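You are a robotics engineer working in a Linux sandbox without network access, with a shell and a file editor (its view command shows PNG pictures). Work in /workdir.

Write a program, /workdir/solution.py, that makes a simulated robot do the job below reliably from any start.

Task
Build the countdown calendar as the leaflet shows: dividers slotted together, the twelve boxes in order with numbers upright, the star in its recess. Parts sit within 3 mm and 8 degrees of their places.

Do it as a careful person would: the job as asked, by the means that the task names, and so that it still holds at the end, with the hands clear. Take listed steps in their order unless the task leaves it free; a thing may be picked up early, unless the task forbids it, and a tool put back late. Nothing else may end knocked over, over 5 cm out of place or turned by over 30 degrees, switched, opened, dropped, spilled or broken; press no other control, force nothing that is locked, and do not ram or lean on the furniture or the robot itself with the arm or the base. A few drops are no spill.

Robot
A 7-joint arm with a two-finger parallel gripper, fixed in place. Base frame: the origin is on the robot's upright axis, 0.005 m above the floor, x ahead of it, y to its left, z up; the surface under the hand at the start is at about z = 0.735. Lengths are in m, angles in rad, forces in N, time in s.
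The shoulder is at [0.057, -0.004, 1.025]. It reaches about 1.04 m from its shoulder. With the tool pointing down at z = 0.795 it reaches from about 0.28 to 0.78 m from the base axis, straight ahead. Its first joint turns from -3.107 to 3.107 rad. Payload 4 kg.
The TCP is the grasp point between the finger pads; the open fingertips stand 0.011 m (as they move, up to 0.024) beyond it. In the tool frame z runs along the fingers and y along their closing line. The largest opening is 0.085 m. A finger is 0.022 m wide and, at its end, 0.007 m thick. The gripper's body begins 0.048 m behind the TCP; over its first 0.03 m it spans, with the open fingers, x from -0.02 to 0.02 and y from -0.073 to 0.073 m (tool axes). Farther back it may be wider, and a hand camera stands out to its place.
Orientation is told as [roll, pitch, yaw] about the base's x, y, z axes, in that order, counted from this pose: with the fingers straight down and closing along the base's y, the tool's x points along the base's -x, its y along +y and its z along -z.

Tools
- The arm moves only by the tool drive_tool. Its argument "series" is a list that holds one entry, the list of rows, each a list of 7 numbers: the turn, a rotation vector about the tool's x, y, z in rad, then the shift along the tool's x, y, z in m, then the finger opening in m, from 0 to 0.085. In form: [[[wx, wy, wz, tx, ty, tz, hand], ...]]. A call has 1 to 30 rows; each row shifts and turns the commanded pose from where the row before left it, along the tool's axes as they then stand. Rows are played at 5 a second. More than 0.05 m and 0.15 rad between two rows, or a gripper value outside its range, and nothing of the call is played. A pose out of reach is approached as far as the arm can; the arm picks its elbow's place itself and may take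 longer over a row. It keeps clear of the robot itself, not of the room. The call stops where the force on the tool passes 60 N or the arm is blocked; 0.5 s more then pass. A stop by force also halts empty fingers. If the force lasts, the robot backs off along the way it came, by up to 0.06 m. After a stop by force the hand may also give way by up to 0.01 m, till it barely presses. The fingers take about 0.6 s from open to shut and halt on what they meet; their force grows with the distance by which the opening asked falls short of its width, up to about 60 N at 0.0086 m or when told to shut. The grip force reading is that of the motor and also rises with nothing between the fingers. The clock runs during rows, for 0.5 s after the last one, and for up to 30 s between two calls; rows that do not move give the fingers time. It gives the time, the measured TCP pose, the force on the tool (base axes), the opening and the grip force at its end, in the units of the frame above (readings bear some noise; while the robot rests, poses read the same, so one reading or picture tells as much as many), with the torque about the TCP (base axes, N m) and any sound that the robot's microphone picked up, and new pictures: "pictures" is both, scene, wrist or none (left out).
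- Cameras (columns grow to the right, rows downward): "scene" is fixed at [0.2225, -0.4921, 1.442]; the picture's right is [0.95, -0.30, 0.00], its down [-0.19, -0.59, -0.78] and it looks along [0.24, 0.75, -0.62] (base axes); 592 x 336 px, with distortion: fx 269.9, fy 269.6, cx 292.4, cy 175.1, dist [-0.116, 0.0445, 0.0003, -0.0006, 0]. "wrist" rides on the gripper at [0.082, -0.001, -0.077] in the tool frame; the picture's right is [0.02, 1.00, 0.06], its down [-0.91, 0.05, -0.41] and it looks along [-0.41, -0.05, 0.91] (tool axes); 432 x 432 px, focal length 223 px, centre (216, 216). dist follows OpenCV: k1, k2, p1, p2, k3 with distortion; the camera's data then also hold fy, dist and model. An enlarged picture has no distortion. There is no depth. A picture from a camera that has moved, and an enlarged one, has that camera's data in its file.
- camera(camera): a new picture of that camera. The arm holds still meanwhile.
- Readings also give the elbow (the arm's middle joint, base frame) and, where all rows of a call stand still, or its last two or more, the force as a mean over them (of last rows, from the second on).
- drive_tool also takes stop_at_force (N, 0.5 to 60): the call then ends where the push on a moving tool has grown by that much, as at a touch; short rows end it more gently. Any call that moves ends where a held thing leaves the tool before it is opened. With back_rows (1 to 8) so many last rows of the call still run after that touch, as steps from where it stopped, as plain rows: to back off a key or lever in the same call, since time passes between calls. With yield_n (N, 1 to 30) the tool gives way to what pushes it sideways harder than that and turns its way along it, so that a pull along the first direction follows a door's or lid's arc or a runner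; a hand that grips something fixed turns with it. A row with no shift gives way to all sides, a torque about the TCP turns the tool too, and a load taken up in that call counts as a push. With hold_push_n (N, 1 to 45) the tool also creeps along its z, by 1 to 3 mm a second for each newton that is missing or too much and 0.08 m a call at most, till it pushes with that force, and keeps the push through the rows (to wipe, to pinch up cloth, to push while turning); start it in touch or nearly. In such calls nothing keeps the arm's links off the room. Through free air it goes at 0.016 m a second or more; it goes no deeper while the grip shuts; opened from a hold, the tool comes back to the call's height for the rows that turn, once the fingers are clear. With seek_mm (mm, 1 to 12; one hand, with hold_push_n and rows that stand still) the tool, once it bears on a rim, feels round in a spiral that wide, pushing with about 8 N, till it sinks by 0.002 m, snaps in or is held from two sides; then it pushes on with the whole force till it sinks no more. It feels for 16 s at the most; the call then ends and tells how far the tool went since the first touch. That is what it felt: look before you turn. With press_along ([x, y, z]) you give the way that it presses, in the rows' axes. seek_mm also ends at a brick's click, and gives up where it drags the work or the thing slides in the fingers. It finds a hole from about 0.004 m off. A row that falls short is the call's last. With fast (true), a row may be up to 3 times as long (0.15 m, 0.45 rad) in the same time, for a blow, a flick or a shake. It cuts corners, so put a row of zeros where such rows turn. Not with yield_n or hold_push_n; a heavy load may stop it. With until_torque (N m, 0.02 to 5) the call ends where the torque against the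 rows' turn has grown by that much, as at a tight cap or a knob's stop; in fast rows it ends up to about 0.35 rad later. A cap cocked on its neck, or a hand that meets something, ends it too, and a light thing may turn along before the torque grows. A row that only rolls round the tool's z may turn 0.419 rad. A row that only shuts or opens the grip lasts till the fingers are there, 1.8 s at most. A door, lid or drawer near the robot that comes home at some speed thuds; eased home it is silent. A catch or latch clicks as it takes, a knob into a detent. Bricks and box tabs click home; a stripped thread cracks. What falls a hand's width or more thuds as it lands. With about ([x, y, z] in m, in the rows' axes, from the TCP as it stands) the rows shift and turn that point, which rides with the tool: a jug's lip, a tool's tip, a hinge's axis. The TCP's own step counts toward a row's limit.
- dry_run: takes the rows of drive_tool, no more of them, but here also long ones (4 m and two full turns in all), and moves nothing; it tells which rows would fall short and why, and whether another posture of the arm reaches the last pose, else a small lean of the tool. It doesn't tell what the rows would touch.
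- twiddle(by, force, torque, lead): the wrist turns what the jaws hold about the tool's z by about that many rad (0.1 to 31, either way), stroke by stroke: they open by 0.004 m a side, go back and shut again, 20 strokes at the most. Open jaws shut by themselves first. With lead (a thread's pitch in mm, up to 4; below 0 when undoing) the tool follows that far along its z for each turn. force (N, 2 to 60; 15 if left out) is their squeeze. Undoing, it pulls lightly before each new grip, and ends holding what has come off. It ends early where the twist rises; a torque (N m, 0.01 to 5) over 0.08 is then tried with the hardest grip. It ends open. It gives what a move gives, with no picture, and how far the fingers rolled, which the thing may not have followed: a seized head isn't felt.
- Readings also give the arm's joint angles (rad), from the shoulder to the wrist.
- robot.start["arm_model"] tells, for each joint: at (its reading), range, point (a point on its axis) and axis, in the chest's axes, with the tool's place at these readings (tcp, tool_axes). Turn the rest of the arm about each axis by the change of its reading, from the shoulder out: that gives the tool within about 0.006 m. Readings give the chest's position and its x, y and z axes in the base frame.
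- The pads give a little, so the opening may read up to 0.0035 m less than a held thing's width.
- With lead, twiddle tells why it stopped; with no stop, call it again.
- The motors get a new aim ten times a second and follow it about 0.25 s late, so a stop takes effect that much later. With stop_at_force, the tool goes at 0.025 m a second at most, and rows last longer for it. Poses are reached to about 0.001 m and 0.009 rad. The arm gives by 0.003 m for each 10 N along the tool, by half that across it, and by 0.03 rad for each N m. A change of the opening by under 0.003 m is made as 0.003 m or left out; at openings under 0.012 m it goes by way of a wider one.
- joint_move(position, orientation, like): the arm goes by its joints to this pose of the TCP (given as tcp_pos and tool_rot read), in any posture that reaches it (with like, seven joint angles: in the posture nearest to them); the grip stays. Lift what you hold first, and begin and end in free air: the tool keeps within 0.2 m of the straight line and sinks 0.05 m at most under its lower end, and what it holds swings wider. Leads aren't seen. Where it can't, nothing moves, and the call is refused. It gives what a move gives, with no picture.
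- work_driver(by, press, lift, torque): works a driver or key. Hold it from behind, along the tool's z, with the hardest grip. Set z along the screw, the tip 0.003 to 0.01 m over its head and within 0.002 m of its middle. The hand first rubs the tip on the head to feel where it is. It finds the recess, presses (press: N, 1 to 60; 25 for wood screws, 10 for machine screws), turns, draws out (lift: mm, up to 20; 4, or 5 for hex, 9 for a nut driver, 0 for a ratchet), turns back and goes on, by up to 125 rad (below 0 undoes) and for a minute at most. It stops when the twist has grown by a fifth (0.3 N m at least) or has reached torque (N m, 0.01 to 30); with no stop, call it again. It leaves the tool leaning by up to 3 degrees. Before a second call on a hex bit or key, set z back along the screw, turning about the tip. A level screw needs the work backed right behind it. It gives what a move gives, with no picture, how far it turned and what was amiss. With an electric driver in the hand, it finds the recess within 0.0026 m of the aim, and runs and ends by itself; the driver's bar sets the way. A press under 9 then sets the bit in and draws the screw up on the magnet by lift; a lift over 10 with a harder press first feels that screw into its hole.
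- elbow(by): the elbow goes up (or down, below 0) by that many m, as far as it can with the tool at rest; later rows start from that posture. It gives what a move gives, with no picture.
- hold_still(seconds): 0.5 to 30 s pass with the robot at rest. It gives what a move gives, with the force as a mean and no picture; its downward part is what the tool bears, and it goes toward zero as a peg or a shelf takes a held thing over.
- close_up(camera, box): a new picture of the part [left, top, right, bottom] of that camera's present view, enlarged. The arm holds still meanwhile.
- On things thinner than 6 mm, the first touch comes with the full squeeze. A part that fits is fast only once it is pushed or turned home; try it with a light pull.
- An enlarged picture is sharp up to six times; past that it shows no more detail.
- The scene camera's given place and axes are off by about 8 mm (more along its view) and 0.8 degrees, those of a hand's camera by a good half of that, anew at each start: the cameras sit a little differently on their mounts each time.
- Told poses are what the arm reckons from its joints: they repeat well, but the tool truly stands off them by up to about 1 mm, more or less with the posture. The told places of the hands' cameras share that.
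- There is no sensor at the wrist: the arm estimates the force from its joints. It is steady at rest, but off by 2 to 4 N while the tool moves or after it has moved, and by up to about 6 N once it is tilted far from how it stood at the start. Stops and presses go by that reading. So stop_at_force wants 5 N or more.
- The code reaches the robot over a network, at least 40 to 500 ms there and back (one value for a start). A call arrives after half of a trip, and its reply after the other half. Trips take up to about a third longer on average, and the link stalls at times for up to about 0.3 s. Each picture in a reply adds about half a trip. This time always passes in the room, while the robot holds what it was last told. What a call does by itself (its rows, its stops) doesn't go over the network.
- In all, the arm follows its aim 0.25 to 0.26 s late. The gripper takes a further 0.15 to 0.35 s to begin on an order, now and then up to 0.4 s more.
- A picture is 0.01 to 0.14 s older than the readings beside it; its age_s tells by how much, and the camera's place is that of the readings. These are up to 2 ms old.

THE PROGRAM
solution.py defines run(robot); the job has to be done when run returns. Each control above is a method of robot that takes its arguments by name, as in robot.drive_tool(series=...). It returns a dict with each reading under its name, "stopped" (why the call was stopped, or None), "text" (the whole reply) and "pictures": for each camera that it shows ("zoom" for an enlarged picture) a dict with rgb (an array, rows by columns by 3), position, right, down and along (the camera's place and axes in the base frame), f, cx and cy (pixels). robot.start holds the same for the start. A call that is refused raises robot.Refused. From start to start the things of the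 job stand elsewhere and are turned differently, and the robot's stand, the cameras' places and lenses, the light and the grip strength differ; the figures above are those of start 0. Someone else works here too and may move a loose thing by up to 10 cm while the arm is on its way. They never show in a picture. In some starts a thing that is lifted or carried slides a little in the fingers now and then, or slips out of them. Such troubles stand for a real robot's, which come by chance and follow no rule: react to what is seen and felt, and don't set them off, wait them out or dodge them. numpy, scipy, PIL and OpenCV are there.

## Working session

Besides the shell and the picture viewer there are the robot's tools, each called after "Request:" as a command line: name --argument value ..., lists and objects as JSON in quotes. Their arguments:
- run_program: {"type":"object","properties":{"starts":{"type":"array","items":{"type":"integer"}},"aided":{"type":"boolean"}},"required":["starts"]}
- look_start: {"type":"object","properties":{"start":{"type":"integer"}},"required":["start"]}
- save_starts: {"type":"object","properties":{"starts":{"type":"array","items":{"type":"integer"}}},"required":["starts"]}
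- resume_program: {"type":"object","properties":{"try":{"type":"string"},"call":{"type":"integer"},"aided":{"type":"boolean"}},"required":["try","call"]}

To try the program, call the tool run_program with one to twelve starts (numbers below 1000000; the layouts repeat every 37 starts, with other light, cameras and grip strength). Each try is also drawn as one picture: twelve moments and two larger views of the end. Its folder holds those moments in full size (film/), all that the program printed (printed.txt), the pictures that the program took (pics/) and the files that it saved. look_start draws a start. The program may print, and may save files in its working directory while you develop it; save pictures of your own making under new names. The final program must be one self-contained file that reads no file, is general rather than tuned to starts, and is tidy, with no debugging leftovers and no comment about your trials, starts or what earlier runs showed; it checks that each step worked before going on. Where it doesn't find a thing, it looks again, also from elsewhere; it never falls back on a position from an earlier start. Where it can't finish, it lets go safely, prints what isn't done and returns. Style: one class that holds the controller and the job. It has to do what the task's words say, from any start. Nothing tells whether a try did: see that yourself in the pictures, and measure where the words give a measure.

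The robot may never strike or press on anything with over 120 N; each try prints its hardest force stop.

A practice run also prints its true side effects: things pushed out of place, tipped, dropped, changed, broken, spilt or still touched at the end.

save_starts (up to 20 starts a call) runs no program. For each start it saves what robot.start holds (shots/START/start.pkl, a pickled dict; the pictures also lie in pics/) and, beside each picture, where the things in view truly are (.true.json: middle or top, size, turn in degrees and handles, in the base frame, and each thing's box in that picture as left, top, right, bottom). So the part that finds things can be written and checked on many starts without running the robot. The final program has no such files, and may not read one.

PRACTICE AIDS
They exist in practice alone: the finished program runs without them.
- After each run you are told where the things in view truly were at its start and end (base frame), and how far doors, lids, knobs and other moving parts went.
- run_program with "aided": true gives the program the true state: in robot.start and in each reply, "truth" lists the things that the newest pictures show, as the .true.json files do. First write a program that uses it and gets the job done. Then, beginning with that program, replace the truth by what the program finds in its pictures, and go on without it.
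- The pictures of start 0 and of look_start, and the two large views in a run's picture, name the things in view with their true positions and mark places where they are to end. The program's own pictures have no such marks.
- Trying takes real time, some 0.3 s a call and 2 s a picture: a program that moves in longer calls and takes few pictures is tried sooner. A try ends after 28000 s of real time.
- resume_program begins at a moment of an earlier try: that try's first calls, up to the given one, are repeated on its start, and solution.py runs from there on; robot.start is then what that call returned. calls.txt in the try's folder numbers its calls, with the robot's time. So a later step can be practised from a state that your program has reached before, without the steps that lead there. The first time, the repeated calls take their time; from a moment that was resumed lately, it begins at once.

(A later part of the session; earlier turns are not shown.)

View /workdir/view/m.png

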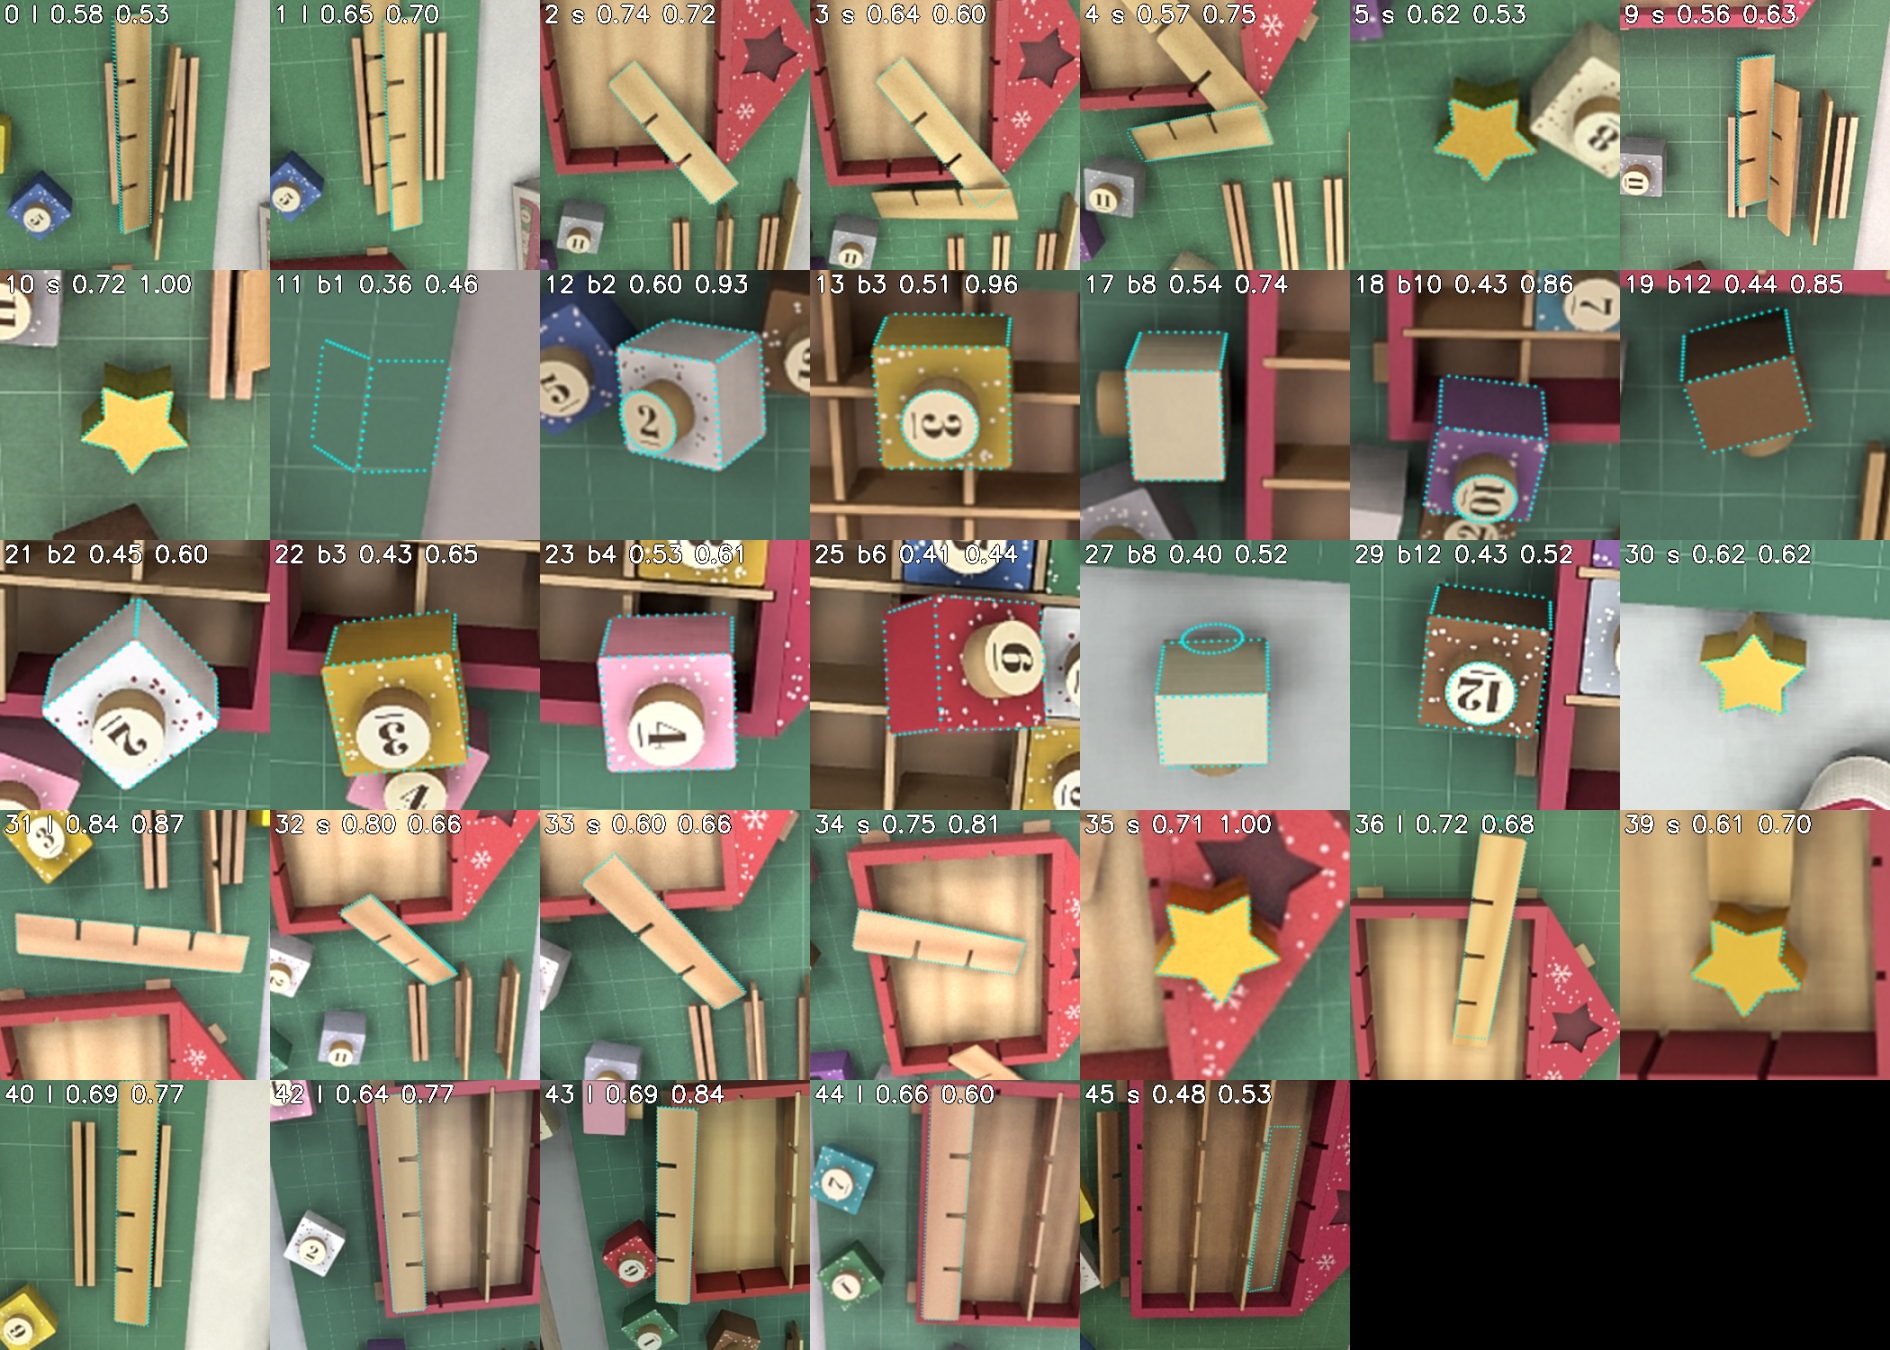

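```bash
cd /workdir && wc -l src/*.py dev/*.py && cat dev/build.sh
```

```text
   113 src/a_head.py
   150 src/b_geometry.py
   142 src/c_vision.py
   143 src/d_parts.py
   219 src/e_control.py
   133 src/f_find.py
   279 src/g_job.py
    41 dev/base.py
    20 dev/drops.py
     8 dev/ed.py
    38 dev/fit.py
    14 dev/geo1.py
    36 dev/geo2.py
    37 dev/geo3.py
    45 dev/hook.py
    41 dev/load.py
    14 dev/mkres.py
    39 dev/mktpl.py
    15 dev/mont.py
     8 dev/plot.py
    10 dev/rec.py
    64 dev/seek.py
     8 dev/sheet.py
    10 dev/show.py
    12 dev/show2.py
  1224 dev/sol.py
    18 dev/stats.py
    21 dev/stats2.py
    41 dev/t_seek.py
    26 dev/x_drop.py
    13 dev/x_grip.py
     1 dev/x_skip.py
     9 dev/x_survey.py
  2992 total
#!/bin/bash
# build.sh            -> final (no DEV lines);  build.sh dev [extra.py] -> with hook
cd /workdir
if [ "$1" = dev ]; then cat src/*.py dev/hook.py $2 > solution.py; else cat src/*.py | grep -v '#DEV' > solution.py; fi
cat src/*.py dev/hook.py > dev/sol.py
python3 -c "import ast;ast.parse(open('solution.py').read())" && wc -l solution.py
```

```bash
cd /workdir && cat src/a_head.py src/b_geometry.py src/c_vision.py
```

```text
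"""Builds the countdown calendar: long dividers, short dividers, boxes 1 to 12, star.

Poses are 4 x 4 matrices in the base frame. Every part's own frame lies in the middle of
its top face, with z up. Sizes are those of a kit of scale 1; the scale is measured.
"""
from collections import namedtuple
from functools import cache
from itertools import product
from types import SimpleNamespace

import cv2
import numpy as np
from numpy.lib.stride_tricks import sliding_window_view
from scipy.ndimage import gaussian_filter1d, median_filter, minimum_filter
from scipy.optimize import least_squares
from scipy.spatial.transform import Rotation

MM = 0.001
UP = np.array([0.0, 0.0, 1.0])

# The robot.
DOWN = np.diag([-1.0, 1.0, -1.0, 1.0])
SHOULDER = np.array([0.06, 0.0, 1.025])
WRIST = 0.3095
EASY_REACH = 0.72
FULL_REACH = 0.726
OPEN = 0.085
TABLE_GUESS = 0.74

# The kit. The tray's x runs along its rows and its y towards the gable.
PITCH = 44 * MM
TRAY_INNER = (86.7 * MM, 64.7 * MM)
TRAY_OUTER = (95.7 * MM, 73.7 * MM)
TRAY_APEX = 139.8 * MM
TRAY_HEIGHT = 34 * MM
RECESS_Y = 100.7 * MM
RECESS_RADII = (23.6 * MM, 13.5 * MM)
RECESS_DEPTH = 5 * MM
STAR_RADII = (22 * MM, 12.5 * MM)
STAR_HEIGHT = 18 * MM
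BOX_HALF = 19.78 * MM
BOX_ROUNDING = 0.982
BOX_HEIGHT = 42 * MM
KNOB_RADIUS = 10.95 * MM
KNOB_HEIGHT = 12 * MM
DIVIDER_LENGTH = {"long": 180 * MM, "short": 136 * MM}
DIVIDER_HEIGHT = 30 * MM
DIVIDER_THICKNESS = 3 * MM
MAT_THICKNESS = 6 * MM

# For each kind of part: its height, how deep it sits in the tray, how many turns of it look
# alike, how wide it is between the fingers, how far they reach down its sides and by how much
# they squeeze it. The boxes are light cartons, which a hard grip would crush.
Kind = namedtuple("Kind", "height sunk symmetry width bite squeeze")
KINDS = {
    "long": Kind(DIVIDER_HEIGHT, DIVIDER_HEIGHT, 2, DIVIDER_THICKNESS, 17 * MM, 3 * MM),
    "short": Kind(DIVIDER_HEIGHT, DIVIDER_HEIGHT, 2, DIVIDER_THICKNESS, 17 * MM, 3 * MM),
    "box": Kind(BOX_HEIGHT, BOX_HEIGHT - KNOB_HEIGHT, 1, 2 * KNOB_RADIUS, 9.7 * MM, 3 * MM),
    "star": Kind(STAR_HEIGHT, RECESS_DEPTH, 5, 39.2 * MM, 10.5 * MM, 4 * MM),
}

# The numbers on the knobs, a character to the millimetre, from bare to full ink.
INK = ".-+o#"
NUMBERS = """
......--++....... ......-----...... ......-----...... ........---......
......-o##-...... .....+o-.o#+..... .....+o--oo+..... .......-o#o......
.......o##-...... ....-##-.+#o-.... ....-#o-.o#o..... .......-o#o......
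.......o#o-...... .....o#-.+##-.... ....-oo-.o#o..... ......--o#o......
.......o##-...... .....--..o#o..... .....--.-oo-..... ......-.o#o......
.......o##-...... ........-oo-..... .......-+o-...... .....-..o#o......
.......o#o-...... ........+o-...... ........-oo+..... .....-..o#o......
.......o##-...... .......++...-.... .........+##-.... ....-...o#o.-....
.......o##-...... ......+-...--.... ....-oo..+##+.... ....----o#o--....
.......o##-...... .....+oooooo-.... ....-#o-.+##-.... ........o#o--....
.......o##-...... .....o######-.... ....-o+..+#+..... ........o#o......
......--++-...... .....+++++++..... .....----+-...... .......-+++-.....
................. ................. ................. .................
.....-------..... .....-------..... .....-------..... .....-------.....
....---------.... ....---------.... ....---------.... ....---------....

.....---......... .......----...... .....-------..... ......-----......
.....+##ooo+..... ......+o-.+o-.... .....+######-.... .....+o+.+o+.....
.....-+o###-..... .....+#+..o#+.... .....+#ooooo-.... ....-##-.+##-....
.....-..--+...... ....-##+..oo-.... .....+-...-+..... ....+##-.-##-....
.....-........... ....+##-.-+-..... ..........+-..... ....-o#-.+#o-....
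.....---+o+...... ....+##+-+oo-.... .........++...... .....-o+-+o-.....
.........o#+..... ....+##-.-##+.... ........+o....... .....+o+-+o+.....
.........o##-.... ....+##-..o#o.... .......-o+....... ....+#o-.-##+....
....-oo-.o##-.... ....+##-..o#o.... ......-oo-....... ....o#o..-o#o....
....-#o-.o#o..... ....-##-.-##+.... ......+#o........ ....+#o-.-##+....
....-o+.-oo-..... .....+#+.-oo-.... ......+#o........ ....-oo-.-oo-....
.....----+-...... ......-----...... .......++........ .....-+---+-.....
................. ................. ................. .................
.....-------..... .....-------..... .....-------..... .....-------.....
....---------.... ....---------.... ....---------.... ....---------....

......-----...... ..-+-.....----... ...--+-...--+-... ..--+-...-----...
.....+o+.+o+..... .-o#o...-o+.-o+.. ...-o#o...+##+... ..-o#o..-o-.+#+..
....+##-.-##-.... ..o#o..-o#-..o#+. ....o#o...+##+... ..-##o..o#+.-##-.
....o##-.-##+.... ..o#o..+##-..+#o- ....o#o...+##+... ...o#o..+#+.-##-.
....o##-.-##o.... ..o#o..+##-..+##- ....o#o...+##+... ..-o#o...-..+#o-.
....+##-.-##o.... ..o#o..o##-..+##+ ....o#o...+##+... ..-o#o......oo-..
....-o#-.+##o.... ..o#o..o##-..+##+ ....o#o...+##+... ..-o#o.....+o-...
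.....-++--##+.... ..o#o..+##-..+##- ....o#o...+##+... ..-##o....-+...-.
....-o+..-##-.... ..o#o..+##-..+##- ....o#o...+##+... ..-o#o...--...-+.
....+#o..+#o..... ..o#o..-o#-..+#o. ....o#o...-##+... ..-##o..+oooooo+.
....-#+..oo-..... ..o#o...+o+..oo-. ...-o#o...+##+... ..-##o..o######+.
.....----+-...... .-+++-...------.. ...-+++-.--++-... ..-+++-.-++++++-.
................. ................. ................. .................
.....-------..... .....-------..... .....-------..... .....-------.....
....---------.... ....---------.... ....---------.... ....---------....
"""


# ---------------------------------------------------------------- geometry

def shift(x, y, z):
    pose = np.eye(4)
    pose[:3, 3] = x, y, z
    return pose


def turn(x, y, z):
    pose = np.eye(4)
    pose[:3, :3] = cv2.Rodrigues(np.array([x, y, z], float))[0]
    return pose


def level(point, yaw):
    return shift(*point) @ turn(0, 0, yaw)


def raised(pose, height):
    return shift(0, 0, height) @ pose


def turned_about(pose, point, rotvec):
    return shift(*point) @ turn(*rotvec) @ shift(*-np.asarray(point)) @ pose


def inverse(pose):
    return np.linalg.inv(pose)


def place(pose, points):
    return np.asarray(points, float) @ pose[:3, :3].T + pose[:3, 3]


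def origin(pose):
    return pose[:3, 3].copy()


def rotvec(pose):
    return Rotation.from_matrix(pose[:3, :3]).as_rotvec()


def norm(vector):
    return np.linalg.norm(vector, axis=-1)


def unit(vector):
    return vector / np.maximum(norm(vector), 1e-12)[..., None]


def wrap(angle, period=2 * np.pi):
    return (angle + period / 2) % period - period / 2


def tilt_of(pose):
    """The level rotation vector that takes the vertical to the pose's z."""
    return unit(np.cross(UP, pose[:3, 2])) * np.arccos(np.clip(pose[2, 2], -1, 1))


def yaw_of(pose):
    flat = turn(*-tilt_of(pose)) @ pose
    return np.arctan2(flat[1, 0], flat[0, 0])


def wrist_of(tool):
    """The wrist's centre, from the shoulder."""
    return place(tool, [0, 0, -WRIST]) - SHOULDER


def bearing(vector):
    return np.arctan2(vector[1], vector[0])


def twist_of(tool):
    """About how far the last joint stands from the middle of its range."""
    return wrap(yaw_of(tool @ DOWN) - bearing(wrist_of(tool)) + np.pi)


def leaned(tool, pivot, reach=EASY_REACH):
    """The tool pose, leaned about the pivot no more than the arm's reach demands."""
    axis = unit(np.cross(wrist_of(tool), UP))
    for angle in np.arange(0, 0.9, 0.01):
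        pose = turned_about(tool, pivot, axis * angle)
        if norm(wrist_of(pose)) <= reach:
            break
    return pose


def fingertip(gap):
    """How far the fingertips stand beyond the TCP; they swing on links of 57 mm."""
    return np.sqrt(0.057 ** 2 - (gap / 2 - 0.006) ** 2) - 0.033


# ---------------------------------------------------------------- shapes
# A shape is a list of flat outlines, each running anticlockwise round its face.

def rectangle(half_x, half_y, z=0.0):
    return np.array([[-half_x, -half_y, z], [half_x, -half_y, z],
                     [half_x, half_y, z], [-half_x, half_y, z]])


def ring(radii, corners):
    angle = np.pi / 2 + np.arange(corners) * 2 * np.pi / corners
    radius = np.resize(radii, corners)
    return np.stack([radius * np.cos(angle), radius * np.sin(angle), 0 * angle], 1)


def prism(top, height):
    foot = top - UP * height
    sides = [np.array([top[i], top[i - 1], foot[i - 1], foot[i]]) for i in range(len(top))]
    return [top, foot[::-1], *sides]


def tray_outlines():
    """The rim's outline, then its two holes."""
    house = np.insert(rectangle(*TRAY_OUTER), 3, [0, TRAY_APEX, 0], axis=0)
    return [house, rectangle(*TRAY_INNER)[::-1], ring(RECESS_RADII, 10)[::-1] + [0, RECESS_Y, 0]]


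def outlines(kind):
    if kind == "tray":
        return tray_outlines()
    if kind == "star":
        return prism(ring(STAR_RADII, 10), STAR_HEIGHT)[:2]
    if kind == "box":
        lid = rectangle(BOX_HALF, BOX_HALF, -KNOB_HEIGHT)
        return [ring(KNOB_RADIUS, 36), *prism(lid, BOX_HEIGHT - KNOB_HEIGHT)]
    return prism(rectangle(DIVIDER_LENGTH[kind] / 2, DIVIDER_THICKNESS / 2), DIVIDER_HEIGHT)


def edge_model(kind, scale):
    """Points along a shape's edges, with each edge's direction and its face."""
    spacing = {"tray": 4 * MM, "star": 2 * MM}.get(kind, 3 * MM)
    rows = []
    for face, corners in enumerate(outlines(kind)):
        following = np.roll(corners, -1, axis=0)
        normal = unit(np.cross(corners, following).sum(0))
        if kind == "tray":
            face, normal = 0, UP
        for a, b in zip(corners, following):
            count = max(1, int(norm(b - a) / spacing) - 1)
            if kind == "box" and a[2] != b[2]:
                a, b = np.array([a, b]) * [BOX_ROUNDING, BOX_ROUNDING, 1]
            for share in np.arange(1, count + 1) / (count + 1):
                rows.append([*(a + (b - a) * share) * scale, *unit(b - a), *normal, face])
    rows = np.array(rows)
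    return SimpleNamespace(points=rows[:, :3], along=rows[:, 3:6], normals=rows[:, 6:9],
                           faces=rows[:, 9].astype(int))


# ---------------------------------------------------------------- pictures
# A view has a picture (rgb), the camera's pose, f and centre, and the mask of its fingers.

def project(view, points, camera=None):
    camera = view.camera if camera is None else camera
    seen = (points - camera[:3, 3]) @ camera[:3, :3]
    return seen[..., :2] / np.maximum(seen[..., 2:], 1e-3) * view.f + view.centre


def sample(image, pixels):
    flat = (pixels.reshape(len(pixels), -1, 2) - 0.5).clip(-9, 9999).astype(np.float32)
    values = cv2.remap(image, flat, None, cv2.INTER_LINEAR, borderMode=cv2.BORDER_REPLICATE)
    return values.reshape(pixels.shape[:-1] + image.shape[2:])


def shown(view, pixels, margin=2):
    """Which pixels lie in the picture and clear of the fingers."""
    size = np.array(view.rgb.shape[1::-1])
    inside = ((pixels > margin) & (pixels < size - margin)).all(-1)
    return inside & (sample(view.fingers, pixels) == 0)


def hide(view, points):
    """Marks what lies behind a body with these corners as not shown."""
    cv2.fillConvexPoly(view.fingers, cv2.convexHull(np.int32(project(view, points))), 255)


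def grid(half_x, half_y, step):
    x, y = (np.arange(-round(half / step), round(half / step) + 1) * step
            for half in (half_x, half_y))
    return np.stack([*np.meshgrid(x, -y), np.zeros((len(y), len(x)))], -1)


def plan_view(view, points):
    """The picture's colours at a grid of points, and which of them it shows."""
    pixels = project(view, points)
    seen = shown(view, pixels)
    spacing = np.median(np.append(norm(np.diff(pixels, axis=1))[seen[:, 1:]], 1))
    return sample(cv2.GaussianBlur(view.rgb, (0, 0), np.clip(0.35 * spacing, 0.1, 4)), pixels), seen


def stencil(shape, yaw, half, step):
    """A shape's outlines, turned and filled, on grid(half, half, step)."""
    middle = round(half / step)
    image = np.zeros((2 * middle + 1,) * 2, np.uint8)
    corners = [place(turn(0, 0, yaw), outline)[:, :2] * [1, -1] / step + middle
               for outline in shape]
    cv2.fillPoly(image, [np.int32(c * 16) for c in corners], 255, cv2.LINE_AA, 4)
    return image.astype(np.float32) / 255


def tint(rgb, weights):
    """A colour contrast that hardly depends on the brightness."""
    return (np.log(rgb + 12) @ np.float32(weights)).astype(np.float32)


def find_edges(view, model, pose, span):
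    """Looks across each visible edge of the model, span pixels either way."""
    points = place(pose, model.points)
    pixels = project(view, points)
    along = unit(project(view, place(pose, model.points + model.along * 1e-4)) - pixels)
    facing = (unit(origin(view.camera) - points) * (model.normals @ pose[:3, :3].T)).sum(1)
    index = np.flatnonzero((facing > 0.2) & shown(view, pixels, 4))
    if len(index) < 8:
        return None
    pixels, along, faces = pixels[index], along[index], model.faces[index]
    outward = along[:, ::-1] * [-1, 1]
    offsets = np.arange(-span - 4, span + 4.01, 0.5)
    lines = pixels[:, None] + outward[:, None] * offsets[:, None]
    colours = np.mean([sample(view.rgb, lines + k * along[:, None]) for k in (-1.5, 0, 1.5)], 0)
    slope = 2 * norm(gaussian_filter1d(colours, 1.5, axis=1, order=1))
    merit = np.sqrt(slope)
    inner = (offsets > -4 - span / 2) & (offsets < -1)
    for face in set(faces):
        own = colours[faces == face]
        usual = np.median(own[:, inner], axis=(0, 1))
        merit[faces == face] *= np.roll(1 / (1 + (norm(own - usual) / 30) ** 2), 4, axis=1)
    merit *= (slope >= np.roll(slope, 1, 1)) & (slope > np.roll(slope, -1, 1))
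    merit *= (abs(offsets) <= span) * (1 - 0.3 * (offsets / span) ** 2) * shown(view, lines)
    best, row = merit.argmax(1), np.arange(len(index))
    before, peak, after = (slope[row, best + k] for k in (-1, 0, 1))
    offset = offsets[best] + 0.25 * (before - after) / np.minimum(before - 2 * peak + after, -1e-6)
    good = (merit[row, best] > 0.5) & (peak > 3)
    return SimpleNamespace(view=view, sought=index, index=index[good], outward=outward[good],
                           pixels=(pixels + outward * offset[:, None])[good])


def edge_errors(edges, points, camera=None):
    miss = project(edges.view, points[edges.index], camera) - edges.pixels
    return (miss * edges.outward).sum(1)


def fit(views, model, pose, slack, within, frame=None):
    """Moves a model onto the edges of the pictures.

    slack is the doubt about the given pose (three shifts and three turns, in its own axes or in
    those of frame) and within how far off its edges are sought. The score is the share of the
    edges that were met.
    """
    def moved(x):
        change = x * slack
        return frame @ shift(*change[:3]) @ turn(*change[3:]) @ inverse(frame) @ pose

    def errors(x):
        points = place(moved(x), model.points)
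        return np.concatenate([edge_errors(edges, points) for edges in found])

    frame = pose if frame is None else frame
    slack, x = np.array(slack), np.zeros(6)
    density = np.mean([view.f / norm(origin(view.camera) - origin(pose)) for view in views])
    close = max(0.8, 0.25 * MM * density)
    for span in np.maximum(within * density * np.array([1, 0.7, 0.4, 0.2, 0]), 2.5 * close):
        found = [find_edges(view, model, moved(x), span) for view in views]
        found = [edges for edges in found if edges and len(edges.index)]
        if not found:
            return SimpleNamespace(pose=pose, score=0.0, edges=[], met=np.zeros(0, int))
        for width in span * np.array([1, 0.5, 0.3, 0.2, 0.2]):
            miss = errors(x)
            slopes = np.stack([errors(x + step) - miss for step in np.eye(6) * 0.01], 1) / 0.01
            weighted = slopes.T / (1 + (miss / width) ** 2) / close ** 2
            x = x - np.linalg.solve(weighted @ slopes + np.eye(6), weighted @ miss + x)
    met = np.concatenate([edges.index for edges in found])[abs(errors(x)) < close]
    score = len(met) / sum(len(edges.sought) for edges in found)
    return SimpleNamespace(pose=moved(x), score=score, edges=found, met=met)


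def spot_tray(view, middle, half, yaws, scale):
    """The best match of the tray's red rim round a point: its likeness and pose."""
    step = 3 * MM
    points = grid(half, half, step) + [middle[0], middle[1], TABLE_GUESS + TRAY_HEIGHT]
    rgb, seen = plan_view(view, points)
    red = np.clip((tint(rgb, [1, -1.5, 0.5]) - 0.3) * 4, 0, 1) * seen
    eye, best = origin(view.camera), (0.0, None)
    for yaw, size in product(yaws, np.arange(0.82, 1.15, 0.04)):
        rim = stencil([size * outline for outline in tray_outlines()], yaw, 0.18, step)
        pattern = rim - cv2.GaussianBlur(rim, (0, 0), 5)
        match = cv2.filter2D(red, -1, pattern / (pattern * rim).sum())
        at = np.unravel_index(match.argmax(), match.shape)
        if match[at] > best[0]:
            best = (match[at], level(eye + (points[at] - eye) * scale / size, yaw))
    return best
```

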